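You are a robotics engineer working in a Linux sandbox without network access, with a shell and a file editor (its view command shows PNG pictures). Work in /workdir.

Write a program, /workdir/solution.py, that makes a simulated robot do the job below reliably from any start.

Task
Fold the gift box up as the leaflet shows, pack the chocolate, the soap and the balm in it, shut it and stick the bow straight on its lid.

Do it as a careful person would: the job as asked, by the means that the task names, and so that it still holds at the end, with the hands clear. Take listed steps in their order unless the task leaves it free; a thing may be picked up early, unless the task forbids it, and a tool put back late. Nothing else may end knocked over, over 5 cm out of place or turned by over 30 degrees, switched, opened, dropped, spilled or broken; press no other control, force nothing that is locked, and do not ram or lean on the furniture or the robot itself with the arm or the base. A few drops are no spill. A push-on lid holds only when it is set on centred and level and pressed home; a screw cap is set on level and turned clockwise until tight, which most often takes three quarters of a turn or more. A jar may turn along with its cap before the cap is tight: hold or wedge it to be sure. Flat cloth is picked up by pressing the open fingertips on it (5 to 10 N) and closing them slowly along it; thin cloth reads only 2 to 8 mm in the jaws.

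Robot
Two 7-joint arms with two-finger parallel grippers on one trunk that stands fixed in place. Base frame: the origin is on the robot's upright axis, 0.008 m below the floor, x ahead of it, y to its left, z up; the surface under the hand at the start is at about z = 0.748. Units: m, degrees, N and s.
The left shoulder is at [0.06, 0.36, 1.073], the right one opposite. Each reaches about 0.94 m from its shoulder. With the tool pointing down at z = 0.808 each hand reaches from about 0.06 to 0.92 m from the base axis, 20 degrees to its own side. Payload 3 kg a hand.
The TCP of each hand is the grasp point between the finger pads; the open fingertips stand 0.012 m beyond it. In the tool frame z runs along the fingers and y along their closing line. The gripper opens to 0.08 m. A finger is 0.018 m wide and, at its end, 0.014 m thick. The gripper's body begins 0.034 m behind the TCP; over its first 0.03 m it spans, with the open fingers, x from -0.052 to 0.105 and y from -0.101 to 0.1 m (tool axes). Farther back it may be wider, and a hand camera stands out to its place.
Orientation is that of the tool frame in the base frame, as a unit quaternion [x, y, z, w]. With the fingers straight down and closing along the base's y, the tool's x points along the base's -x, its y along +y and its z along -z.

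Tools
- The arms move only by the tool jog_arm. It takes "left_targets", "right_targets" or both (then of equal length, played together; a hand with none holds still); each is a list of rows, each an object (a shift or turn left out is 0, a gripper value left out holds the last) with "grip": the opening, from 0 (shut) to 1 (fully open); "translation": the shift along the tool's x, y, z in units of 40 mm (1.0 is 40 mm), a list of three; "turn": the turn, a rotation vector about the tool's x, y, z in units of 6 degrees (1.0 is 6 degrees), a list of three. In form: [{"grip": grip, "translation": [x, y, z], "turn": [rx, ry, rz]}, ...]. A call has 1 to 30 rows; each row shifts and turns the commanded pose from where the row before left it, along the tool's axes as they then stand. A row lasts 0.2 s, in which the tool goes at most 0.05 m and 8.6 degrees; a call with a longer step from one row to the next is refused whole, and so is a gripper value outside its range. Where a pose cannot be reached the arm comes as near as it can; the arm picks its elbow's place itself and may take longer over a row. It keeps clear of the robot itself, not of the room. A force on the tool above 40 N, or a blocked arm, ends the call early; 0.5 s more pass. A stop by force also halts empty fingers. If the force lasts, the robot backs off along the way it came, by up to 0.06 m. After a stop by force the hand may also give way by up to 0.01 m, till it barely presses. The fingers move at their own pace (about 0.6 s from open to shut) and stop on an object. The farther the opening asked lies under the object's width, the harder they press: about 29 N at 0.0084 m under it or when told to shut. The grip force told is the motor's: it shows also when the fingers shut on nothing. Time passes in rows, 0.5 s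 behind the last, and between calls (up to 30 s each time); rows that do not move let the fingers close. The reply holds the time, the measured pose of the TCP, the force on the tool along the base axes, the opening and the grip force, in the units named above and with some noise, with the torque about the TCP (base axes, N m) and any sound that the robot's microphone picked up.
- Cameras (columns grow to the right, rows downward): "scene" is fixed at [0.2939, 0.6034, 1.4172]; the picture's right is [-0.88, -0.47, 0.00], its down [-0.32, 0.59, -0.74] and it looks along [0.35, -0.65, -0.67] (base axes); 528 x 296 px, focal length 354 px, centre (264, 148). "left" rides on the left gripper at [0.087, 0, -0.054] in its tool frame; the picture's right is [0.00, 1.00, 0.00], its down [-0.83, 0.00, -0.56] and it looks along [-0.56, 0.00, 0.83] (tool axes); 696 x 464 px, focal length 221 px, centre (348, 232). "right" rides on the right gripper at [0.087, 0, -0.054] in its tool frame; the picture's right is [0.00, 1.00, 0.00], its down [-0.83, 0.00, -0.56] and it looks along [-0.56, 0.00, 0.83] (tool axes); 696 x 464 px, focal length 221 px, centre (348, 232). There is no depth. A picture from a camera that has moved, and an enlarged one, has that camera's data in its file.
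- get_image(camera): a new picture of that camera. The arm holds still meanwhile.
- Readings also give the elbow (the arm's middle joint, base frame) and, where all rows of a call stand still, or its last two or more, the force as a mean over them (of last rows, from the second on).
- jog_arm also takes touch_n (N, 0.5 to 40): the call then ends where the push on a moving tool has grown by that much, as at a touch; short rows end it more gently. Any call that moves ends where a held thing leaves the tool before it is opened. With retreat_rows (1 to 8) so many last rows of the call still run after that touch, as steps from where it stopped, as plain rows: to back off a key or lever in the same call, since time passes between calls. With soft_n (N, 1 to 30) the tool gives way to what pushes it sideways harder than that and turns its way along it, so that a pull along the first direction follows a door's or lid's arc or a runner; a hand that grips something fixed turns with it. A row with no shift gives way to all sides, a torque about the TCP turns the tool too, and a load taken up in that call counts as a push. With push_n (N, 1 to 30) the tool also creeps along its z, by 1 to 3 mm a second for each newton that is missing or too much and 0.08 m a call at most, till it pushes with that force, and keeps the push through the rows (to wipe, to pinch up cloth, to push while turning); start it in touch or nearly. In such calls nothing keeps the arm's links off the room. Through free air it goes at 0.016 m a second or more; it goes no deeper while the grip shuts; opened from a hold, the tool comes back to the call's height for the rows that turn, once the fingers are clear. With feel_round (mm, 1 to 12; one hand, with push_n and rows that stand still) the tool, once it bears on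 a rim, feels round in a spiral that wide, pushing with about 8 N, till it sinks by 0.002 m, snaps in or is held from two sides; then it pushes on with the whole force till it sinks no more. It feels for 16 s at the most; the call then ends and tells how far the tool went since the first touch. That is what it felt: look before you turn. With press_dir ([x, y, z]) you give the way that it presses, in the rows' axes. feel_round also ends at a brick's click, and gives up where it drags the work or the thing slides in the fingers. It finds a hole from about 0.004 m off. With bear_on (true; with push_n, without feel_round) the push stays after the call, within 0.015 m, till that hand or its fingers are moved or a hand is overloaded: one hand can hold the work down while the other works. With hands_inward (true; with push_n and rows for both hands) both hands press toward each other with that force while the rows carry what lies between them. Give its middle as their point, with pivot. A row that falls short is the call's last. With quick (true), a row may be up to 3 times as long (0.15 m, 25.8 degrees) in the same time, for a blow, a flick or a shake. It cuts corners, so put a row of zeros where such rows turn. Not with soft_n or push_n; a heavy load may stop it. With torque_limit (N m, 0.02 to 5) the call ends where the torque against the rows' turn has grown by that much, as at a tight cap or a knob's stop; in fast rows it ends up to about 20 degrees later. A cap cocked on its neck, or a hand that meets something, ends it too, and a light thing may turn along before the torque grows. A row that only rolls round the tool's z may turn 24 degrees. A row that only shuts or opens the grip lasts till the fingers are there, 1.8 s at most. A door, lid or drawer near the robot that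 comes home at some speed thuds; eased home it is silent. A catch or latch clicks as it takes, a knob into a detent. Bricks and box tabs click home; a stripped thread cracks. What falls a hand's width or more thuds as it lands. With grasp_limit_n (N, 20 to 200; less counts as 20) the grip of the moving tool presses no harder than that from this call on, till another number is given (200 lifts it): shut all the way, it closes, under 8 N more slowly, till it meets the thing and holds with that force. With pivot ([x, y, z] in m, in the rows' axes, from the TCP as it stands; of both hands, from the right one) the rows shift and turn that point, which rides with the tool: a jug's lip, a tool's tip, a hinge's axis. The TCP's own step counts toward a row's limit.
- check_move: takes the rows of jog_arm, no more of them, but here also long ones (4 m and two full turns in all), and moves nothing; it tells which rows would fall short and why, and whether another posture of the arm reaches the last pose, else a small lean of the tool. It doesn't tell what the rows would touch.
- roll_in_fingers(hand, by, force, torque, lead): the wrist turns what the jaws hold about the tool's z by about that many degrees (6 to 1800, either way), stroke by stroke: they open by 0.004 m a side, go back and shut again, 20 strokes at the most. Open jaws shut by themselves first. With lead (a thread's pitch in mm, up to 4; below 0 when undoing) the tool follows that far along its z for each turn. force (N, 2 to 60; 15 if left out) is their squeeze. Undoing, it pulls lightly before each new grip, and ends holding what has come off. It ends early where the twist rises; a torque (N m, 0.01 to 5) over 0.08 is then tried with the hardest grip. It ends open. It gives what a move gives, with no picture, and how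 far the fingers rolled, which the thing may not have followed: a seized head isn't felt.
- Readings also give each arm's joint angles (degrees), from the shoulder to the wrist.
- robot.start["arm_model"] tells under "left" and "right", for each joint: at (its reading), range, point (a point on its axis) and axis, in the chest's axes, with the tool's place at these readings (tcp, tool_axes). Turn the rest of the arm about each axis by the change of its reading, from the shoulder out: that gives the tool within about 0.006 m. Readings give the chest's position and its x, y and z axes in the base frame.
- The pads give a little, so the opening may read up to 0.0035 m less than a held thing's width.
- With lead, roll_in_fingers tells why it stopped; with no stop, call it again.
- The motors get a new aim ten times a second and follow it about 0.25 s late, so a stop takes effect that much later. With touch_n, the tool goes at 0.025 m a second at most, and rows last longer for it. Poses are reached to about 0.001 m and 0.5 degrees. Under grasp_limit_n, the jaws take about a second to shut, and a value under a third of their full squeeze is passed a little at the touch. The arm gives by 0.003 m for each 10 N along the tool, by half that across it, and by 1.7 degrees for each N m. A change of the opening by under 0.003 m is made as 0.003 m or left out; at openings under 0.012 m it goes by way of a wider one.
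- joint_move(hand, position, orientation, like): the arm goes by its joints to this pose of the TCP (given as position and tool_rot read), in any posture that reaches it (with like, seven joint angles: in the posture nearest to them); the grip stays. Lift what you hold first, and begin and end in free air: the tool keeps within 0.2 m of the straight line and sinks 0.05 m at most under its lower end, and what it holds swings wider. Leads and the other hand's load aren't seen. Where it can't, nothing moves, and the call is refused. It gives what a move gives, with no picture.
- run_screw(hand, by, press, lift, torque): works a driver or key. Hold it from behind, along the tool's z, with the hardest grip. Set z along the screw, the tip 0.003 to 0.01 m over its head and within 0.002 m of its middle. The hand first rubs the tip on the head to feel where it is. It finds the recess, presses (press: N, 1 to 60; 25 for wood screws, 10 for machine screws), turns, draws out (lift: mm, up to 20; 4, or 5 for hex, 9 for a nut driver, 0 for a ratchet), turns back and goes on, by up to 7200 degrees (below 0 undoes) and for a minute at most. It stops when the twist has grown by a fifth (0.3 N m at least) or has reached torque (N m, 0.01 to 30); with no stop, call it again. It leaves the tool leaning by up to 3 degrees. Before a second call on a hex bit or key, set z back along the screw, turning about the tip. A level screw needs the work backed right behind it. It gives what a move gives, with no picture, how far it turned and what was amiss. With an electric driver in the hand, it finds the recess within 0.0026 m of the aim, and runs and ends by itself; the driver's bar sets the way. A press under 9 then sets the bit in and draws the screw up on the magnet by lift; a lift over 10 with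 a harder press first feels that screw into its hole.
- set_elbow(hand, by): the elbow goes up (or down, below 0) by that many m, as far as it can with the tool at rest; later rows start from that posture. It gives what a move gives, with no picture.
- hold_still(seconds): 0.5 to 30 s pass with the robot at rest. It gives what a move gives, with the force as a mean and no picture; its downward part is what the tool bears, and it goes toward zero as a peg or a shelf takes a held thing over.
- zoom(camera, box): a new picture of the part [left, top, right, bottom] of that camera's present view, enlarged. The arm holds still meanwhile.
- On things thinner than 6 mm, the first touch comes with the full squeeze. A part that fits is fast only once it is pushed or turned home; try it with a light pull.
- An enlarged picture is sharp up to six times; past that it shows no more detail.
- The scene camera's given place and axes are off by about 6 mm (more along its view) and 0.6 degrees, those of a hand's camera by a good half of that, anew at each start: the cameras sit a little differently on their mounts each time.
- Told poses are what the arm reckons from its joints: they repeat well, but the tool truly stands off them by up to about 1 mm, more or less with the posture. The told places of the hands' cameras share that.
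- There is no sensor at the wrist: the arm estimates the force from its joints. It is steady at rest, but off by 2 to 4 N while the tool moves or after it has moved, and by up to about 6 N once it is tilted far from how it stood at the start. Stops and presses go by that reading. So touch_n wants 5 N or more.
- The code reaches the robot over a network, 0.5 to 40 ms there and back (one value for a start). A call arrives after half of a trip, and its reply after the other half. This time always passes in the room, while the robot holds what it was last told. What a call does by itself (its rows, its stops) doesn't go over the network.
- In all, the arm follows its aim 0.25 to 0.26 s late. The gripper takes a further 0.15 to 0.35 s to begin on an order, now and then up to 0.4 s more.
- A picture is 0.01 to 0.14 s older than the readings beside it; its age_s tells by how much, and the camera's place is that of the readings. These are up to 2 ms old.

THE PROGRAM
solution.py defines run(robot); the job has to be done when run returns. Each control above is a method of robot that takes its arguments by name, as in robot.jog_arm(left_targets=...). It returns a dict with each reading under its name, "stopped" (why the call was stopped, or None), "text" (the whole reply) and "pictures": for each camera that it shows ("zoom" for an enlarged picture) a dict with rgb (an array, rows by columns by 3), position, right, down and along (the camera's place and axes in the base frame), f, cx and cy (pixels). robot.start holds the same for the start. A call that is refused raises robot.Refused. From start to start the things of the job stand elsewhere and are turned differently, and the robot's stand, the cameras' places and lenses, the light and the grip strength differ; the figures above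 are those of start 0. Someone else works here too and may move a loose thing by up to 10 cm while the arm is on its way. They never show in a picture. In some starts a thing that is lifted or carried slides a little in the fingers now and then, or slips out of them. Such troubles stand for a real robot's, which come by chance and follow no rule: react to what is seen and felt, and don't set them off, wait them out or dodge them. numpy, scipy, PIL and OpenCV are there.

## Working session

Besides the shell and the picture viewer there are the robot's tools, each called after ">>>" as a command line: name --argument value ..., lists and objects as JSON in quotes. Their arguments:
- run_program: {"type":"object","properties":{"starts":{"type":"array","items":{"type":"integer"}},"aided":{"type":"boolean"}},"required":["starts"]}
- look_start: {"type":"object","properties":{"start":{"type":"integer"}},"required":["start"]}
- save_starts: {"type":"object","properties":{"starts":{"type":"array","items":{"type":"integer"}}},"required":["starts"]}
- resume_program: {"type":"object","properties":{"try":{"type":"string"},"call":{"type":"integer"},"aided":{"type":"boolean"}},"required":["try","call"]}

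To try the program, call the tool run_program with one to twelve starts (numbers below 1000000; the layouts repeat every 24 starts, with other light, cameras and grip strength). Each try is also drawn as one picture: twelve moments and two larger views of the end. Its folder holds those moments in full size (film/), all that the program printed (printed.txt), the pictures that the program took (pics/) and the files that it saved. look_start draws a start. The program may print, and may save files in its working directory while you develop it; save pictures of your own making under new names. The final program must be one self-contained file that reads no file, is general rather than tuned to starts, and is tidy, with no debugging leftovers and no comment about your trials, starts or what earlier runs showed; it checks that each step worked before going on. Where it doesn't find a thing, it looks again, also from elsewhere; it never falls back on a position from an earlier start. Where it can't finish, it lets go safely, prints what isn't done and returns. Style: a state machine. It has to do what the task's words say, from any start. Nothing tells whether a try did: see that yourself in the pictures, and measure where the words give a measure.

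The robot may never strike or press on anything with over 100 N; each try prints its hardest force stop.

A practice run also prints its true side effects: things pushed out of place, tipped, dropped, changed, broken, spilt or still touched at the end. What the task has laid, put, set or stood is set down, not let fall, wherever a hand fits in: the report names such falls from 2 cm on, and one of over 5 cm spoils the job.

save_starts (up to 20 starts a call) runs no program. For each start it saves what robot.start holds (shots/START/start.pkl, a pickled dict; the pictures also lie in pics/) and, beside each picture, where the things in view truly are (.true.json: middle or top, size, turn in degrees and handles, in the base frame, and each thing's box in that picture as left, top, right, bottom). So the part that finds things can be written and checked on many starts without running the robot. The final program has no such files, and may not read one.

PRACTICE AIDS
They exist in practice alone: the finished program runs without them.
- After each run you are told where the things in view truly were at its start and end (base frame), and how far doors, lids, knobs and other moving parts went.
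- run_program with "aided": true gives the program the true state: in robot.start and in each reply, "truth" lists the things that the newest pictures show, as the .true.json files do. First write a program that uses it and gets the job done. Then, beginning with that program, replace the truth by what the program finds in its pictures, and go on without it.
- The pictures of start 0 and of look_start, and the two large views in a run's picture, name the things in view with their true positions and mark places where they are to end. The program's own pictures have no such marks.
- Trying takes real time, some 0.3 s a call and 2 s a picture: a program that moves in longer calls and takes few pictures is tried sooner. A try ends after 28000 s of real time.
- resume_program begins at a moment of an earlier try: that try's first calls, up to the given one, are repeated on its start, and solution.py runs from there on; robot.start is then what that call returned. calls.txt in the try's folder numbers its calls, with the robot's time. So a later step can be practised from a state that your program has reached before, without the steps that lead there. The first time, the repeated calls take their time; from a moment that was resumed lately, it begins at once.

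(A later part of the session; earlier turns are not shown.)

View /workdir/tmp/m.png

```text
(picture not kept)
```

```bash
cd /workdir && sed -n 420,900p solution.py
```

```text
        for rim in rims:
            ahead = np.roll(rim, -1, 0) - np.roll(rim, 1, 0) + 1e-9
            normals.append(unit(ahead[:, ::-1] * (1, -1))
                           * np.sign(cv2.contourArea(np.float32(rim), True)))
        points, normals = np.vstack(rims), np.vstack(normals)
        cover = self.sample(np.float32(self.paint(rims)),
                            points + vec(-3, 2.5, 5)[:, None, None] * normals)
        index = np.flatnonzero((cover[0] > 0.9) & (cover[1] + cover[2] < 0.1))
        offsets = np.arange(-reach - 1, reach + 1.1, 0.25)
        rays = points[index, None] + offsets[:, None] * normals[index, None]
        card, pink = (self.sample(self.colour(name), rays) for name in ("card", "pink"))
        fall = np.nan_to_num(card[:, :-8] - card[:, 8:]) * (pink[:, :-8] - pink[:, 8:] > 0.07)
        fall *= (pink[:, :-8] > 0.15) & (pink[:, 8:] < 0.35)
        distance = np.where(fall.max(axis=1) > 4, offsets[4:-4][fall.argmax(axis=1)], 99)
        seen = np.isfinite(card).all(axis=1)
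        return index[seen], normals[index[seen]], distance[seen]


class Eyes:
    """Keeps track of the box, its folds, the gifts, their board and the table's edge."""

    def __init__(self, robot, arms):
        self.robot, self.arms = robot, arms
        self.cameras = {side: Camera() for side in HAND}
        self.box = Frame(vec(600, 190, 740), -90)
        self.folds = defaultdict(float)
        self.gifts = {}
        self.board = self.edge = None
        self.bare_floor = None
        self.strictness = 1.0

    def view(self, side, reading=None):
        reading = reading or self.robot.get_image(camera=HAND[side])
        other, elbow = self.arms.pose(-side), self.arms.elbow(-side)
        solids = hand_solids(self.arms.pose(side)) + hand_solids(other) + arm_solids(other, elbow)
        return View(self.cameras[side], reading["pictures"][HAND[side]], solids)

    def look(self, *sides, folds=None, held=False):
        """Finds the box anew, and the angles of the folds for which an expected one is given.

        A box that is held stays where the hand has it.
        """
        views, box = [self.view(side) for side in sides], self.box
        self.fit(views, folds or {})
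        if held:
            if np.linalg.norm(self.box.origin - box.origin) > 6:
                raise Setback("the box has slipped in the fingers")
            self.box = box
        return views

    def fit(self, views, folds):
        self.folds.update(folds)
        guess, names, fits = (self.box, self.folds), list(folds), []
        for starts in (None, np.zeros((1, 3)), ANYWHERE):
            if starts is not None:
                self.overlay(views, names, starts)
            for reach in (8, 5, 3, 3):
                share = self.align(views, names, reach)
            fits.append((share, self.box, self.folds))
            self.box, self.folds = guess
            if starts is not None and share > 0.8:
                break
        share, *found = max(fits, key=lambda fit: fit[0])
        if share < 0.6:
            raise Setback("the box is not seen as expected")
        self.box, self.folds = found

    def calibrate(self, views):
        """Finds the flat blank, and from it the table's height and the cameras' mounts."""
        for reach in (10, 8, 6, 3, 3):
            share = self.align(views, [], reach, calibrating=True)
        if share < 0.8:
            raise Setback("the flat blank is not seen")

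    def varied(self, change, names):
        """The box's frame and folds after a change of x, y, yaw and the named folds."""
        folds = self.folds.copy()
        for name, angle in zip(names, change[3:]):
            folds[name] += angle
        return Frame(self.box.origin + (*change[:2], 0), self.box.yaw + change[2]), folds

    def overlay(self, views, names, starts):
        """Lays the box roughly over the pink of the pictures."""
        def score(change):
            box, folds = self.varied(change, names)
            shape = panels(folds)
            return sum(np.sum(gain * view.paint(view.rims(box, shape), 3))
                       for view, gain in zip(views, gains)) - 0.3 * np.sum(abs(change))

        gains = [np.nan_to_num(np.clip(view.colour("pink")[::3, ::3] * 8 - 1.7, -1, 1))
                 for view in views]
        start = max(np.pad(starts, ((0, 0), (0, len(names)))), key=score)
        best = climb(score, start, [16, 16, 8] + [24] * len(names), 4)
        self.box, self.folds = self.varied(best, names)

    def align(self, views, names, reach, calibrating=False):
        """One least-squares step that draws the box's contour onto the card's.

        When calibrating, the table's height and the cameras' mounts are corrected too.
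        Returns the share of the contour that was found.
        """
        def gaps(change):
            box, folds = self.varied(change, names)
            shape = panels(folds)
            if calibrating:
                box = box.moved(z=change[-13])
                moved = mounts + change[-12:].reshape(2, 6)
                for camera, mount in zip(self.cameras.values(), moved):
                    camera.mount = mount
            return np.hstack([np.sum(np.vstack(view.rims(box, shape))[index] * normals, axis=1)
                              for view, (index, normals, _) in zip(views, contours)])

        mounts = vec(*[camera.mount for camera in self.cameras.values()])
        doubts, strays = [10, 10, 5] + [10] * len(names), [0] * (3 + len(names))
        if calibrating:
            doubts += [10] + [2, 2, 3, 0.25, 0.25, 0.25] * 2
            strays += [0, *mounts.flat]
        contours = [view.contour(view.rims(self.box, panels(self.folds)), reach) for view in views]
        wanted = np.hstack([distance for *_, distance in contours])
        change, here = np.zeros(len(doubts)), gaps(np.zeros(len(doubts)))
        slopes = np.column_stack([gaps(step / 10) - here for step in np.eye(len(doubts))]) * 10
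        stiffness = np.diag(1 / vec(*doubts) ** 2)
        for width in np.linspace(reach / 2, 0.7, 5):
            weights = (wanted < 99) / (1 + ((wanted - slopes @ change) / width) ** 2)
            change = np.linalg.solve(slopes.T * weights @ slopes + stiffness,
                                     slopes.T @ (weights * wanted) - stiffness @ strays)
        found = np.sum(abs(wanted - gaps(change) + here) < 2)
        self.box, self.folds = self.varied(change, names)
        if calibrating:
            self.box = self.box.moved(z=change[-13])
        return found / max(len(wanted), 50)

    def over_box(self, points):
        return np.all(abs(self.box.local(points)[..., :2]) < (80, 55), axis=-1)

    def level(self, places):
        """The height of what a gift would lie on at these places: table, board or box."""
        table = self.box.origin[2] - CARD / 2
        points = np.pad(places, ((0, 0), (0, 1)))
        level = table + self.over_box(points) * (CARD + HINGE[2] * (self.folds["lid"] > 160))
        if self.board:
            level += BOARD[2] * np.all(abs(self.board.local(points)[:, :2]) < BOARD[:2] / 2, axis=1)
        return level

    def locate(self, views, name, places, spacing):
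        """The frame in which a thing stands out best, from rows of (x, y, yaw), or None."""
        def scores(places, gap):
            turns = np.exp(1j * np.radians(places[:, 2:]))
            points = places[:, :2] @ (1, 1j)
            points, outward = points[:, None] + rim * turns, normals * turns
            level, total, count = self.level(places[:, :2])[:, None], 0, 0
            for view, image in zip(views, images):
                far = ((points - view.position[:2] @ (1, 1j)) * outward.conj()).real > 0
                z = level + np.where(far, look.far, look.near)
                fall = view.fall(image, points, outward * gap, z)
                contrast = np.tanh(fall / look.contrast * 1.5)
                total, count = total + np.nansum(contrast, 1), count + np.isfinite(contrast).sum(1)
            return total / np.maximum(count, 0.8 * len(rim))

        look = LOOKS[name]
        rim = look.rim @ (1, 1j)
        normals = np.exp(1j * np.angle(np.roll(rim, 1) - np.roll(rim, -1))) * 1j
        images = [view.colour(look.colour) for view in views]
        best = places[np.argmax(np.hstack([
            scores(part, spacing) for part in np.array_split(places, 1 + len(places) // 4000)]))]
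        size = vec(1, 1, np.degrees(1 / abs(rim).max()) * (look.period > 1))
        for gap in (spacing * 0.7, 3, 2):
            near = best + grid(*[np.linspace(-gap, gap, 9)] * 3) * size
            best = near[np.argmax(scores(near, gap) + scores(near, gap / 2))]
        frame = Frame(vec(*best[:2], self.level(best[None, :2])[0]), best[2])
        least = look.least * (1 if self.over_box(frame.origin) else self.strictness)
        return frame if scores(best[None], 4)[0] > least else None

    def find_furniture(self, views):
        """Finds the table's edge and the board with the gifts."""
        self.board = None
        places = grid(range(350, 621, 6), [100], range(-102, -77))
        self.edge = self.locate(views, "edge", places, 6)
        places = grid(range(496, 857, 12), range(-420, 60, 12), range(-180, 0, 6))
        self.board = self.locate(views, "board", places, 12)
        if not (self.edge and self.board):
            raise Setback("the table's edge or the board is not seen")

    def board_corners(self):
        return self.board.point(grid((-0.5, 0.5), (-0.5, 0.5), [0]) * BOARD)

    def find_gift(self, views, name, around, reach):
        """The frame of a gift, if it is seen near a point, and like it in the box or outside."""
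        steps = np.arange(-reach, reach + 1, 5)
        places = grid(steps + around[0], steps + around[1], range(0, LOOKS[name].period, 12))
        places = places[self.over_box(places) == self.over_box(around)]
        if name == "bow" and "chocolate" in self.gifts and self.folds["lid"] < 160:
            beside = abs(self.gifts["chocolate"].local(places)[:, :2]) > (30, 50)
            places = places[beside.any(axis=1)]
        places = places[places[:, 0] < max(self.board_corners()[:, 0].max(), 890)]
        frame = self.locate(views, name, places, 5)
        if frame and name == "bow":
            frame = frame._replace(yaw=self.bow_yaw(views[-1], frame.origin))
        if frame:
            self.gifts[name] = frame
        return frame

    def covered(self, view):
        """The area of the box's floor that has changed its hue since it was first seen."""
        floor = self.box.point(grid(range(-70, 71, 2), range(-44, 49, 2), [8]))
        hue = np.log(view.colours(floor))
        hue -= hue.mean(axis=1, keepdims=True)
        if self.bare_floor is None:
            self.bare_floor = hue
        return 4 * np.sum(np.linalg.norm(hue - self.bare_floor, axis=1) > 0.2)

    @staticmethod
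    def bow_yaw(view, middle):
        """The yaw at which the ends and sides of the bow's loops fit the picture best."""
        places = grid(np.arange(-2, 3) + middle[0], np.arange(-2, 3) + middle[1], range(0, 360, 2))
        direction, reach, height = LOOPS.T
        turns = np.exp(1j * np.radians(places[:, 2:] + direction))
        image, total = view.colour("ribbon"), 0
        for spot, outward in ((2.2j, 1), (-2.2j, 1), (4.4j - 3, 1j), (-4.4j - 3, -1j)):
            points = places[:, :2] @ [[1], [1j]] + turns * (reach + spot)
            fall = view.fall(image, points, turns * outward, middle[2] + height)
            total += np.nansum(np.tanh(fall * 5), axis=1)
        return places[np.argmax(total), 2]


# -------------------------------------------------------------------------------- hand poses

TIP = vec(0, 0, 12)
UPRIGHT = axes(-Z, -Y)
INWARD = axes(-Z, -X)
OUTWARD = axes(-Z, X)
CLEAR = vec(290, -40, 230)
REACH = 802     # of the upright hand, from its shoulder
SIDE_VIEW = Pose(vec(240, -20, 130), rot(Y, 45) @ INWARD)

# Joint angles near which an arm has room for each kind of work.
POSTURES = {
    ("front", LEFT): (-45, 74, 94, 135, -94, 109, 4),
    ("hold", LEFT): (-88, 55, 92, 152, -87, 39, -19),
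    ("ears", LEFT): (-43, -5, 25, 147, 78, 63, 43),
    ("tuck", LEFT): (-91, 58, 99, 136, -58, 75, -47),
    ("upright", LEFT): (-40, 15, 25, 125, -10, 60, 20),
    ("wing", LEFT): (-11, 18, -16, 120, 50, 99, -118),
    ("nip", LEFT): (-46, 28, 20, 114, 43, 104, 9),
    ("prop", LEFT): (-61, 26, 45, 119, 30, 87, 42),
    ("lid", RIGHT): (-65, 42, 78, 145, 85, 45, -49),
    ("ears", RIGHT): (-10, 6, 35, 136, 102, 33, 44),
    ("hold", RIGHT): (-26, 24, 64, 134, -65, 19, -5),
    ("upright", RIGHT): (-69, 50, 94, 130, -55, 67, 54),
    ("wing", RIGHT): (-80, 80, 83, 130, -15, 54, -56),
    ("nip", RIGHT): (-70, 55, 68, 122, 28, 68, 32),
    ("cup", RIGHT): (-79, 55, 97, 146, -102, 54, -8),
}


def leaning(angle):
    """Tool axes with the camera in front and the wrist leaning outward."""
    return rot(Y, angle) @ UPRIGHT


def rake(height):
    """Shut fingertips behind the side flap of the blank."""
    return touching((170, 60, height), rot(X, 15) @ UPRIGHT, (9, 0, 12))


def front_pinch(angle):
    """Jaws on the far end of the front wall, which stands at this angle."""
    along = slope(180 - angle)
    return Pose(vec(-62, -56, 0) + along * 48, axes(X * 0.5 - along, X))


def lid_pinch(back, lid):
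    """Jaws on the flat wing, from the side, for these angles of back wall and lid."""
    along = slope(back + lid)
    return Pose(vec(118, 56, 0) + slope(back) * 60 + along * 72, axes(along * 0.15 - X, -along))


def front_hold(angle=90):
    """Jaws on the near end of the front wall, from above."""
    return Pose(vec(60, -56, 47), rot(Y, 15) @ OUTWARD).tipped(90 - angle, -56)


def ear_push(end, angle, reach=36, gap=0):
    """Shut fingers on the outer face of the front (end -1) or back (end 1) ear."""
    if end < 0:
        R = rot(Z, -25) @ rot(Y, 58) @ INWARD
    else:
        R = rot(Z, -5) @ rot(Y, 68) @ INWARD @ rot(Z, -6)
    turn = rot(Z, -angle * end)
    normal = turn @ Y * end
    room = 1 + gap + 14 * abs(normal @ R[:, 1]) + 9 * abs(normal @ R[:, 0])
    return touching(vec(83.5, 56 * end, 37) + turn @ X * reach + normal * room, R, TIP)


def ear_nip(u, v, width):
    """One fingertip on the folded back ear at (u, v), the other behind the back wall."""
    R = rot(Y, 66) @ INWARD @ rot(Z, -10)
    return touching((u, v, 34), R, (0, -width / 2, 12), width)


def flap_lift(angle, reach=103):
    """Shut fingertips under the side flap, which stands at this angle."""
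    R = rot(Z, -20) @ rot(Y, 40) @ INWARD
    return touching(vec(85.7, -30, 0) + rot(Y, -angle) @ (reach, 0, -1), R, (9, 0, 12))


def flap_push(u, z):
    """The back of the inner finger of the open hand at (u, z)."""
    return touching((u, -8, z), leaning(25), (0, 42, 12), 56)


def flap_catch(u, z):
    """The outer pad of the open hand at (u, z)."""
    return touching((u, -8, z), leaning(40), (0, -38, 12), 76)


def flap_roll(angle, reach, lean, width=None):
    """The inner finger on the inner wall, rolled over by angle; the other on the outer wall."""
    a = np.radians(angle)
    u = 85.7 - 4.7 * np.sin(a / 2) - reach * np.sin(a) + 0.75 * np.cos(a)
    z = 60 + 4.7 * np.cos(a / 2) + reach * np.cos(a) + 0.75 * np.sin(a)
    width = width or (86.5 - u) / np.cos(np.radians(lean))
    return touching((u, -8, z), leaning(lean), (0, width / 2, 12), width)


def astride(z, width):
    """The hand astride the doubled side wall."""
    return Pose(vec(83.4, -8, z), UPRIGHT, width)


def tuck_pinch(lid, tuck):
    """Jaws on the tuck flap; here and below, lid is the lid's slope."""
    along = slope(lid + tuck)
    return Pose(HINGE + X * 45 + slope(lid) * 110 + along * 46, axes(-along, X))


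def wing_pinch(lid, wing):
    """Jaws on the wing, which is folded by this angle."""
    along = rot(slope(lid), -wing) @ X
    R = axes(-along - slope(lid) * np.tan(np.radians(25)), along)
    return Pose(HINGE + X * 77.5 + slope(lid) * 76 + along * 39, R)


def wing_nip(lid, u, depth=35, gap=0):
    """One fingertip holds the wing in at u, the other spans the ridge of lid and tuck flap."""
    span = np.clip(lid + 40, 116, 177)
    down = slope(span + 90)
    skew = np.radians(np.interp(lid, (66, 120), (20, 35)))
    R = axes(-X + down * np.tan(skew), slope(span))
    width = (46.7 + gap) / np.cos(skew)
    point = HINGE + X * u + slope(lid) * 110 + down * 46 + slope(lid + 90) * (depth - 35)
    return touching(point, R, (0, -width / 2, 12), width)


def back_prop(v=56.5):
    """Shut fingers behind the back wall, from the side."""
    return touching((51, v, 42), rot(Z, 22) @ rot(Y, 64) @ INWARD, (9, -14, 12))


def tuck_cup(lid, tuck, reach, width=None):
    """One fingertip bends the tuck flap in, the other rests on the lid."""
    R = axes(slope(305), X)
    tuck_normal, lid_normal = slope(lid + tuck + 90), slope(lid + 90)
    point = X * -30 + slope(lid) * 110 + slope(lid + tuck) * reach
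    point -= tuck_normal * (0.75 + 14 * max(0, tuck_normal @ R[:, 1]))
    width = width or (point @ lid_normal + 0.75) / (R[:, 1] @ lid_normal)
    return touching(HINGE + point, R, (0, width / 2, 12), width)


def lid_press(lid):
    """The rear fingertip alone on the lid, near its front edge."""
    point = HINGE - X * 30 + slope(lid) * 98 - slope(lid + 90) * 0.75
    return touching(point, axes(slope(305), X), (0, -22.5, 12), 45)


# --------------------------------------------------------------------------------------- job

# period: the turn after which the jaws fit it again; grip: where they take it, along its v;
# shifts: how far beside that they may take it; place: its middle in the box's frame;
# lean: of the hand that takes it
Gift = namedtuple("Gift", "width period grip shifts place lean")
GIFTS = {
    "chocolate": Gift(42, 180, 0, (0, 8, -8, -16, -24), (-30.5, 4), 0),
    "soap": Gift(54, 180, 10, (0,), (23, -22), 0),
    "balm": Gift(46, 10, 0, (0,), (27, 27), 8),
    "bow": Gift(47, 10, 0, (0,), (20, 0), 0),
}
# overlap: how far the box is in the palm's way; gap: between the fingers and the other gifts;
# pull: how far the gift has to come forward before the upright hand can reach it
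Grasp = namedtuple("Grasp", "cost frame opening overlap gap pull")
# How far the upright right hand can turn either way.
TWIST = (-40, 140)
SIDE_FOLDS = ("front ear", "back ear", "outer", "top", "inner")


class Job:
    """The states of the job. Each does one step, checks it and returns the next state."""

    def __init__(self, robot):
        self.robot = robot
        self.arms = Arms(robot)
        self.eyes = Eyes(robot, self.arms)
        self.fallback = self.survey     # the state to go on from after a setback
        self.side = RIGHT               # the side wall in the making
        self.side_step = self.fold_ears
        self.held = None                # the box's frame as the hand on its front wall has it
        self.lifted = None              # the frame from which the blank was lifted
        self.taken = None               # the frame in which the gift in the hand was taken
        self.covered = 0                # the area of the box's floor that is covered by gifts
        self.todo = list(GIFTS)

    # ------------------------------------------------------------------------------- helpers

    @property
    def box(self):
        return self.eyes.box

    def go(self, side, *poses, **options):
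        return self.arms.move(self.box.of(side).path(*poses), **options)

    def both(self, *poses, **options):
        paths = self.box.of(LEFT).path(*poses) | self.box.of(RIGHT).path(*poses)
        return self.arms.move(paths, **options)

    def where(self, side):
        return self.box.of(side).local(self.arms.pose(side).p)

    def shift_to(self, side, where):
        self.arms.move({side: [self.arms.aim[side]._replace(p=self.box.of(side).point(where))]})

    def prepare(self, side, posture, R, where=CLEAR):
        """Takes a hand well away from the box and there into another posture."""
        for detour in ((0, 0, 0), (40, 0, 70), (40, -70, 30)):
            self.shift_to(side, where + detour)
            try:
                return self.arms.swing(side, self.box.of(side).pose(Pose(where + detour, R)),
                                       POSTURES[posture, side])
            except self.robot.Refused:
                if not self.held:
                    self.shift_to(-side, CLEAR + (50, 0, 30))
        raise Setback(f"the {HAND[side]} arm finds no way into its posture")

    def check_pinch(self, *sides):
        for side in sides:
            if not 0.8 < self.arms.width(side) < 3.5:
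                raise Setback(f"the {HAND[side]} hand does not hold the card")

    def depth(self):
        """How far behind the table's edge the front wall's crease lies."""
        return self.eyes.edge.local(self.box.point((62, -56, 0)))[1]

    def beside_board(self, depth, room, least_x):
        """A place for the box: depth behind the table's edge, room to the left of the board."""
        y = max(self.eyes.board_corners()[:, 1].max() + room, 40)
        edge = self.eyes.edge
        x = edge.origin[0] + (y - edge.origin[1]) / np.tan(np.radians(edge.yaw))
        return Frame(vec(max(x + depth, least_x), y, self.box.origin[2]), min(y / 30, 6) - 90)

    # ----------------------------------------------------------------------------- the blank

    def survey(self):
        eyes = self.eyes
        views = [eyes.view(side) for side in HAND]
        for view in views:
            view.balance()
        eyes.overlay(views, [], ANYWHERE)
        around = Frame(self.box.origin * (0, 1, 1) + (540, -40, 0), -90)
        for R in (rot(Z, 50) @ UPRIGHT, rot(Z, -25) @ rot(X, 20) @ UPRIGHT):
            pose = Pose(vec(170, 0, 240), R, 80)
            self.arms.move(around.of(LEFT).path(pose) | around.path(pose))
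            views += [eyes.view(side) for side in HAND]
        eyes.calibrate(views)
        eyes.find_furniture(views)
        for name in self.todo[:-1]:
            eyes.find_gift(views[2::2], name, eyes.board.origin, 130)
        self.fallback = self.find_blank
        return self.slide_blank

    def find_blank(self):
        self.both(Pose(vec(150, 0, 220), UPRIGHT))
        self.eyes.look(LEFT, RIGHT, folds={name: self.eyes.folds[name]
```

```bash
cd /workdir && sed -n 900,1535p solution.py | head -330
```

```text
        self.eyes.look(LEFT, RIGHT, folds={name: self.eyes.folds[name]
                                           for name in ("front", "back", "lid")})
        return self.grip_front if self.depth() < 26 else self.slide_blank

    def turn_blank(self):
        """The left hand turns the blank till the right hand can reach its corner."""
        self.arms.move({RIGHT: [self.arms.aim[RIGHT].shifted(v=-200)]})
        way = [self.box.moved(-110, 60, yaw=-angle).moved(110, -60) for angle in range(0, 25, 4)]
        self.arms.move({LEFT: [self.box.pose(rake(height)) for height in (90, 6)]})
        self.arms.move({LEFT: [self.box.pose(rake(-5))]}, step=1.5)
        self.arms.move({LEFT: [at.pose(rake(-4)) for at in way]}, step=7, jolts=3)
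        self.eyes.box = way[-1]
        self.arms.move({LEFT: [self.box.pose(rake(height).shifted(v=10)) for height in (1, 60)]})
        self.go(LEFT, Pose(vec(150, 0, 220), UPRIGHT))
        self.eyes.look(LEFT)
        return self.slide_blank

    def slide_blank(self):
        """Both hands draw the blank forward till its front wall overhangs the table's edge."""
        if np.linalg.norm(self.box.point(rake(0).p) - self.arms.shoulder(RIGHT)) > 870:
            return self.turn_blank
        self.both(rake(90), rake(6))
        self.both(rake(-5), step=1.5)
        felt = np.mean([self.where(side)[2] for side in HAND]) - rake(-CARD / 2).p[2]
        start, edge = self.box.moved(z=np.clip(felt, -2, 2)), self.eyes.edge
        along, _, height = edge.local(start.origin)
        goal = edge.moved(along, 66, height)
        goal = goal.moved(min(0, goal.local(self.eyes.board_corners())[:, 0].min() - 245))
        way = [start.toward(goal, share) for share in np.linspace(0, 1, 11)]
        self.arms.move({side: [at.of(side).pose(rake(-3)) for at in way] for side in HAND},
                       step=7, jolts=3)
        self.eyes.box = goal
        self.both(rake(1).shifted(u=5, v=8), rake(60).shifted(u=5, v=10), jolts=1)
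        return self.find_blank

    def grip_front(self):
        low = front_pinch(max(self.eyes.folds["front"], 15))
        self.prepare(RIGHT, "lid", lid_pinch(-19.5, 0).R)
        self.prepare(LEFT, "front", front_pinch(70).R, vec(-50, -40, 180))
        self.go(LEFT, front_pinch(40).backed(52).opened(50), low.backed(45).opened(50))
        self.go(LEFT, low.opened(50), step=20)
        self.go(LEFT, low)
        self.check_pinch(LEFT)
        return self.fold_back if self.eyes.folds["back"] < 60 else self.fold_front

    def fold_back(self):
        """The left hand lifts the blank; the right one takes it by a wing and folds the back up."""
        def raised(frame, back, lid, lift, tilt):
            poses = {LEFT: front_pinch(15), RIGHT: lid_pinch(back, lid)}
            return {side: frame.of(side).pose(pose.tipped(tilt, -56).shifted(z=lift))
                    for side, pose in poses.items()}

        def carry(*stages, **options):
            self.arms.move({side: [stage[side] for stage in stages] for side in HAND}, **options)
            self.check_pinch(LEFT, RIGHT)

        low, wing = front_pinch(15), lid_pinch(0, 0).tipped(-19.5, -56).shifted(z=220)
        start = self.box
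        self.lifted = home = start.moved(v=max(10 - self.depth(), 0))
        self.eyes.box = Frame(vec(560, 130, home.origin[2]), -90)
        self.go(RIGHT, wing.backed(130).shifted(z=50).opened(60))
        self.arms.move(start.of(LEFT).path(low.shifted(z=40), low.shifted(-20, 15, 100)), step=30)
        self.arms.move(self.box.of(LEFT).path(low.shifted(z=220))
                       | self.box.path(wing.backed(70).opened(60)), step=30)
        self.check_pinch(LEFT)
        self.go(RIGHT, wing.opened(60), step=25)
        self.go(RIGHT, wing)
        self.check_pinch(LEFT, RIGHT)
        halfway, self.eyes.box = self.box.toward(home, 0.5), home
        carry(raised(halfway, 15, 24, 135, -3), raised(home, 50, 28, 60, 0), turn=6)
        self.arms.wait(4)
        carry(*[raised(home, *stage) for stage in (
            (70, 20, 50, 0), (90, 12, 45, 0), (105, 8, 45, -2), (120, 6, 48, -6),
            (132, 4, 55, -10), (143, 3, 62, -14))], turn=6)
        self.eyes.folds.update(back=77, lid=88)
        self.arms.wait(12)
        carry(*[raised(home, *stage) for stage in (
            (125, 5, 52, -8), (110, 8, 45, -3), (95, 9, 40, 0), (84, 9, 35, 0))])
        wing = lid_pinch(84, 9).shifted(z=35).opened(70)
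        away = Pose(CLEAR + X * 50, lid_pinch(60, 0).R, 70)
        self.go(RIGHT, wing)
        self.arms.move({RIGHT: [home.pose(wing.backed(70).shifted(z=20)),
                                self.beside_board(72, 250, 575).pose(away)]})
        self.go(LEFT, low, step=10)
        self.lifted = None
        return self.fold_front

    def fold_front(self):
        self.go(LEFT, *[front_pinch(angle).shifted(z=-1) for angle in range(30, 91, 15)])
        self.eyes.box, self.eyes.folds["front"] = self.beside_board(72, 250, 575), 50
        self.go(LEFT, front_pinch(90), step=15)
        self.arms.wait(2)
        self.check_pinch(LEFT)
        self.go(LEFT, *[front_pinch(angle) for angle in (75, 62, 51)])
        self.go(LEFT, front_pinch(51).opened(30))
        self.go(LEFT, front_pinch(51).backed(40).opened(30))
        return self.hold_front

    # ------------------------------------------------------------------------ the side walls

    def hold_front(self):
        """One hand holds the front wall upright, so that the other can make its side wall."""
        self.fallback, holder, folds = self.hold_front, -self.side, self.eyes.folds
        moves = {holder: ("hold", front_hold(70).R, vec(40, -80, 190)),
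                 self.side: ("ears", ear_push(-1, 0).R)}
        for side in (LEFT, RIGHT):
            self.prepare(side, *moves[side])
        loose = ["front", "back", "lid"]
        loose += [(name, self.side) for name in SIDE_FOLDS if folds[name, self.side]]
        self.eyes.look(LEFT, RIGHT, folds={name: folds[name] for name in loose})
        # The hand leans forward as far as the wall does, or the lid over it.
        front = np.clip(self.eyes.folds["front"], 49, 90)
        angle = min(front, 180 - self.eyes.folds["lid"])
        hold = front_hold(angle)._replace(p=front_hold(front).p)
        self.go(holder, hold.backed(90).opened(30), hold.backed(25).opened(30))
        self.go(holder, hold.opened(30), step=10)
        self.go(holder, hold)
        self.check_pinch(holder)
        self.held, self.eyes.folds["front"] = self.box.of(holder), 90
        self.go(holder, *[front_hold(angle + (90 - angle) * share).shifted(z=-3 * share)
                          for share in (1 / 3, 2 / 3, 1)])
        return self.side_step

    def fold_ears(self):
        side = self.side
        self.go(side, ear_push(-1, 0, 50, 12).shifted(z=50), ear_push(-1, 0, 36, 10))
        self.eyes.folds["front ear", side] = 80
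        self.go(side, *[ear_push(-1, *stage) for stage in (
            (20, 31), (40, 27), (60, 25), (80, 28), (100, 36), (115, 38), (128, 30), (139, 30))])
        self.arms.wait(5)
        self.go(side, *[ear_push(-1, angle, 30) for angle in (120, 100, 85, 75)],
                ear_push(-1, 90, 36, 60).shifted(z=15), ear_push(1, 30, 78, 0).shifted(z=20),
                ear_push(1, 0, 70, 20).shifted(z=20), ear_push(1, 0, 45, 16).shifted(z=12))
        self.eyes.folds["back ear", side] = 84
        self.go(side, *[ear_push(1, *stage) for stage in (
            (0, 42), (20, 40), (40, 36), (60, 34), (80, 32), (100, 32))])
        self.go(side, ear_nip(100, 34, 0), ear_nip(102, 34, 36))
        self.go(side, ear_nip(88, 35, 40), ear_nip(74, 38, 38))
        for stage in ((68, 39, 28), (66, 39, 22), (66, 42, 19), (66, 45, 16)):
            self.go(side, ear_nip(*stage))
        if np.linalg.norm(self.arms.pose(side).p - self.arms.aim[side].p) > 5:
            raise Setback("the fingers did not get round the back ear")
        self.arms.wait(7)
        self.go(side, *[ear_nip(u, 36, 24) for u in (68, 74, 80, 86, 92, 98, 125)], SIDE_VIEW)
        return self.raise_side

    def raise_side(self):
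        """The box is tipped, so that the fingertips get under its side flap and can raise it."""
        self.side_step, side = self.raise_side, self.side
        tipped, under = front_hold().tipped(-21, 56), flap_lift(0, 118).shifted(z=24)
        self.arms.move(self.held.path(front_hold(), tipped, tipped)
                       | self.box.of(side).path(under.shifted(u=21, z=42), under.shifted(u=18),
                                                under))
        self.arms.move(self.held.path(front_hold().shifted(z=-3))
                       | self.box.of(side).path(flap_lift(20)), turn=4)
        self.check_pinch(-side)
        # Sliding down the flap toward the end keeps the box on the table.
        self.go(side, *[flap_lift(angle, min(103, 123 - angle / 3)) for angle in range(30, 91, 10)])
        self.arms.wait(2)
        self.go(side, flap_lift(65, 93), flap_lift(40), flap_lift(30, 150), SIDE_VIEW)
        self.side_step, back = self.right_back, 75 if side == RIGHT else 89
        self.eyes.look(side, folds={"back": back, "lid": back + 9, ("outer", side): 44}, held=True)
        return self.right_back

    def right_back(self):
        """Pushes the back wall upright by the lid's wing, or the side wall would jam on its ear."""
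        side = self.side
        if self.eyes.folds["outer", side] < 28:
            return self.raise_side
        if side == RIGHT:
            behind = Pose(vec(120, 125, 130), rot(Y, 75) @ INWARD)
            self.go(side, behind.shifted(95, -85), behind.shifted(u=45), behind)
            self.go(side, behind.shifted(v=-65), step=20)
            self.arms.wait(3)
            self.go(side, behind.shifted(v=-25), step=10)
            self.go(side, behind.shifted(45, -25, 5))
        return self.lock_side

    def lock_side(self):
        """Rolls the side flap over the ears and presses it down till its tabs click home."""
        side, folds = self.side, self.eyes.folds
        if folds["outer", side] < 80:
            self.arms.clicks = 0
        self.go(side, Pose(vec(230, 0, 130), leaning(25), 56))
        if folds["top", side] + folds["inner", side] < 45:
            self.go(side, *[flap_push(*stage) for stage in (
                (205, 67), (172, 66), (145, 82), (115, 96), (85, 98), (60, 92), (45, 80))])
        else:
            self.go(side, *[flap_catch(*stage) for stage in ((160, 30), (120, 32), (98, 38))],
                    step=15)
        folds.update({(name, side): 90 for name in SIDE_FOLDS})
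        self.go(side, flap_roll(90, 32, 25, 56), flap_roll(90, 32, 25, 48),
                flap_roll(90, 32, 25), flap_roll(105, 32, 20))
        for stage in ((120, 33, 15), (135, 35, 11), (150, 39, 6)):
            self.go(side, flap_roll(*stage))
        for depth in (23, 21, 19, 17, 17):
            if self.arms.clicks < 2 and self.squeeze_side():
                # With the jaws eased, the palm presses the inner wall down.
                for pose in (astride(30, 9), astride(depth, 9), astride(depth, 0), astride(29, 0)):
                    self.go(side, pose, step=1.5, jolts=2)
        self.go(side, astride(29, 20), jolts=2)
        self.go(side, astride(32, 40), astride(100, 40))
        if side == RIGHT and self.arms.clicks >= 2:
            # The hand bends the lid back, or its wing would stand in the other side flap's way.
            self.go(side, astride(100, 40).shifted(v=48), step=15)
            self.eyes.folds["lid"] = 84
        self.go(side, astride(100, 40), Pose(vec(200, -30, 170), leaning(15), 40))
        if self.arms.clicks < 2:
            raise Setback("the side wall's tabs did not click home")
        self.eyes.folds["back"] = 88 if side == RIGHT else 90
        if side == LEFT:
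            return self.fold_tuck
        self.side, self.side_step = LEFT, self.fold_ears
        self.go(RIGHT, Pose(CLEAR + X * 60, leaning(15)))
        self.put_down(self.beside_board(80, 115, 570))
        return self.hold_front

    def squeeze_side(self):
        """Squeezes the inner wall against the outer one. True if they have come together."""
        side = self.side
        self.go(side, flap_roll(160, 43, 2))
        self.go(side, astride(30, 0), jolts=2)
        for _ in range(3):
            if self.arms.width(side) > 7.5:
                self.arms.wait(1.5)
        return self.arms.width(side) <= 7.5

    def put_down(self, goal):
        """The hand on the front wall takes the box to a new place and lets go."""
        holder, lifted = self.held.side, front_hold().shifted(z=3)
        self.go(holder, lifted)
        self.eyes.box = goal
        self.go(holder, lifted, front_hold(), step=25)
        self.held = None
        self.go(holder, front_hold().opened(40))
        self.go(holder, front_hold().backed(90).opened(40))

    def fold_tuck(self):
        """Creases the tuck flap and bends the lid back, out of the way of the packing."""
        self.side_step = self.fold_tuck
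        self.go(LEFT, Pose(CLEAR, leaning(35), 70))
        self.eyes.look(LEFT, folds={name: self.eyes.folds[name] for name in ("lid", "tuck")},
                       held=True)
        self.prepare(LEFT, "tuck", tuck_pinch(87, 0).R)
        lid, tuck = self.eyes.folds["lid"], self.eyes.folds["tuck"]
        pinch = tuck_pinch(lid, tuck)
        above = pinch.backed(55).opened(70)
        self.go(LEFT, above.shifted(u=150), above)
        self.go(LEFT, pinch.opened(70), step=30)
        self.go(LEFT, pinch)
        self.check_pinch(LEFT, RIGHT)
        self.eyes.folds.update(lid=61, tuck=60)
        self.go(LEFT, *[tuck_pinch(lid + (35 - lid) * share, tuck + (108 - tuck) * share)
                        for share in np.linspace(0, 1, 9)])
        self.arms.wait(4)
        self.check_pinch(LEFT, RIGHT)
        rest = tuck_pinch(58, 60)
        self.go(LEFT, tuck_pinch(43, 92), tuck_pinch(51, 76), rest)
        self.go(LEFT, rest.opened(60))
        away = rest.backed(54).opened(60)
        self.go(LEFT, away, away.shifted(u=260))
        self.fallback = self.begin_packing
        place = self.beside_board(80, 160, 570)
        overlap = max([-8] + [self.grasp(name, place).overlap for name in self.eyes.gifts])
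        self.put_down(place.moved(-overlap - 8))
        return self.begin_packing

    # ----------------------------------------------------------------------------- the gifts

    def excess(self, frame):
        """How far a frame lies beyond the easy reach of the upright right hand."""
        return max(np.linalg.norm((frame.origin - self.arms.shoulder(RIGHT))[:2]) - REACH + 5, 0)

    def stance(self, frame):
        """The axes of the hand that takes the next gift. It leans to reach a far one."""
        excess = self.excess(frame)
        return rot(X, min(8 + excess / 4.5, 20) if excess else GIFTS[self.todo[0]].lean) @ UPRIGHT

    def grasp(self, name, box):
        """The best way to take a gift, with the box at this place."""
        gift, gifts = GIFTS[name], self.eyes.gifts
        palm = np.vstack([grid(np.linspace(-104, 104, 9), (-32, 32), [0]), Y * -110, Y * 54])
        rims = {key: gifts[key].point(LOOKS[key].rim @ (X, Y)) for key in self.todo if key in gifts}
        own, others = rims.pop(name), np.vstack([np.zeros((0, 3)), *rims.values()])
        options = []
        for turn, shift, play in grid(range(0, 360, gift.period), gift.shifts, (10, 6, 3)):
            frame = gifts[name].moved(v=gift.grip, yaw=turn).moved(v=shift)
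            twist = wrap(frame.yaw + 90)
            if not TWIST[0] <= twist <= TWIST[1]:
                continue
            excess, ahead = self.excess(frame), -frame.local(self.arms.shoulder(RIGHT))[1]
            pull = min((excess + 15) * REACH / max(ahead, 1), 100) if excess else 0
            u, v, _ = box.local(frame.moved(v=-pull - 35 if pull else 0).point(palm)).T
            overlap = np.max(np.where((v > -62) & (v < 170), np.where(v < 55, 92, 138) - u, -99))
            u, v, _ = frame.local(others).T
            front = frame.local(own)[:, 1].min() - pull if pull else -9
            gaps = np.max([abs(u) - gift.width / 2 - play - 15, v - 9, front - v], axis=0)
            gap = gaps.min(initial=99)
            cost = max(overlap, 0) + 20 * max(4 - gap, 0) + abs(twist) / 20 + abs(shift) / 5 - play
            if pull:
                cost += 10 * pull
            elif name == "bow":
                # To lay the bow straight, the hand has to stand to the box as it does to the bow.
                cost += abs(wrap(turn)) / 10 + 20 * max(abs(wrap(turn - np.mean(TWIST))) - 80, 0)
            options.append(Grasp(cost, frame, gift.width + 2 * play, overlap, gap, pull))
        return min(options, key=lambda option: option.cost)

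    def holds(self, name):
        """Whether the jaws are on a gift's sides, or on the faces of one that stood on edge."""
        return any(abs(self.arms.width(RIGHT) - width) < 4 for width in (GIFTS[name].width - 1, 16))

    def check_held(self, name):
        if not self.holds(name):
            raise Setback(f"the {name} is not in the hand")

    def overreach(self):
        """How far the box stands too far left for the right hand to pack it."""
        u, v, _ = self.box.local(self.arms.shoulder(RIGHT))
        return max(u - GIFTS["chocolate"].place[0] - np.sqrt(max(REACH ** 2 - v ** 2, 0)), 0)

    def overview(self):
        self.go(RIGHT, Pose(vec(20 + self.overreach(), 10, 190), UPRIGHT, 80))

    def push_box(self, side, distance):
        """Slides the box away from this side: by its wall, or from outside if it is shut."""
        shut = self.todo == ["bow"]
        grip = astride(50, 0).shifted(u=17.5 * shut)
        free = grip.shifted(u=18) if shut else grip.opened(36)
        self.go(side, free.shifted(u=50, z=80), free.shifted(z=40))
        self.go(side, free, step=15)
```

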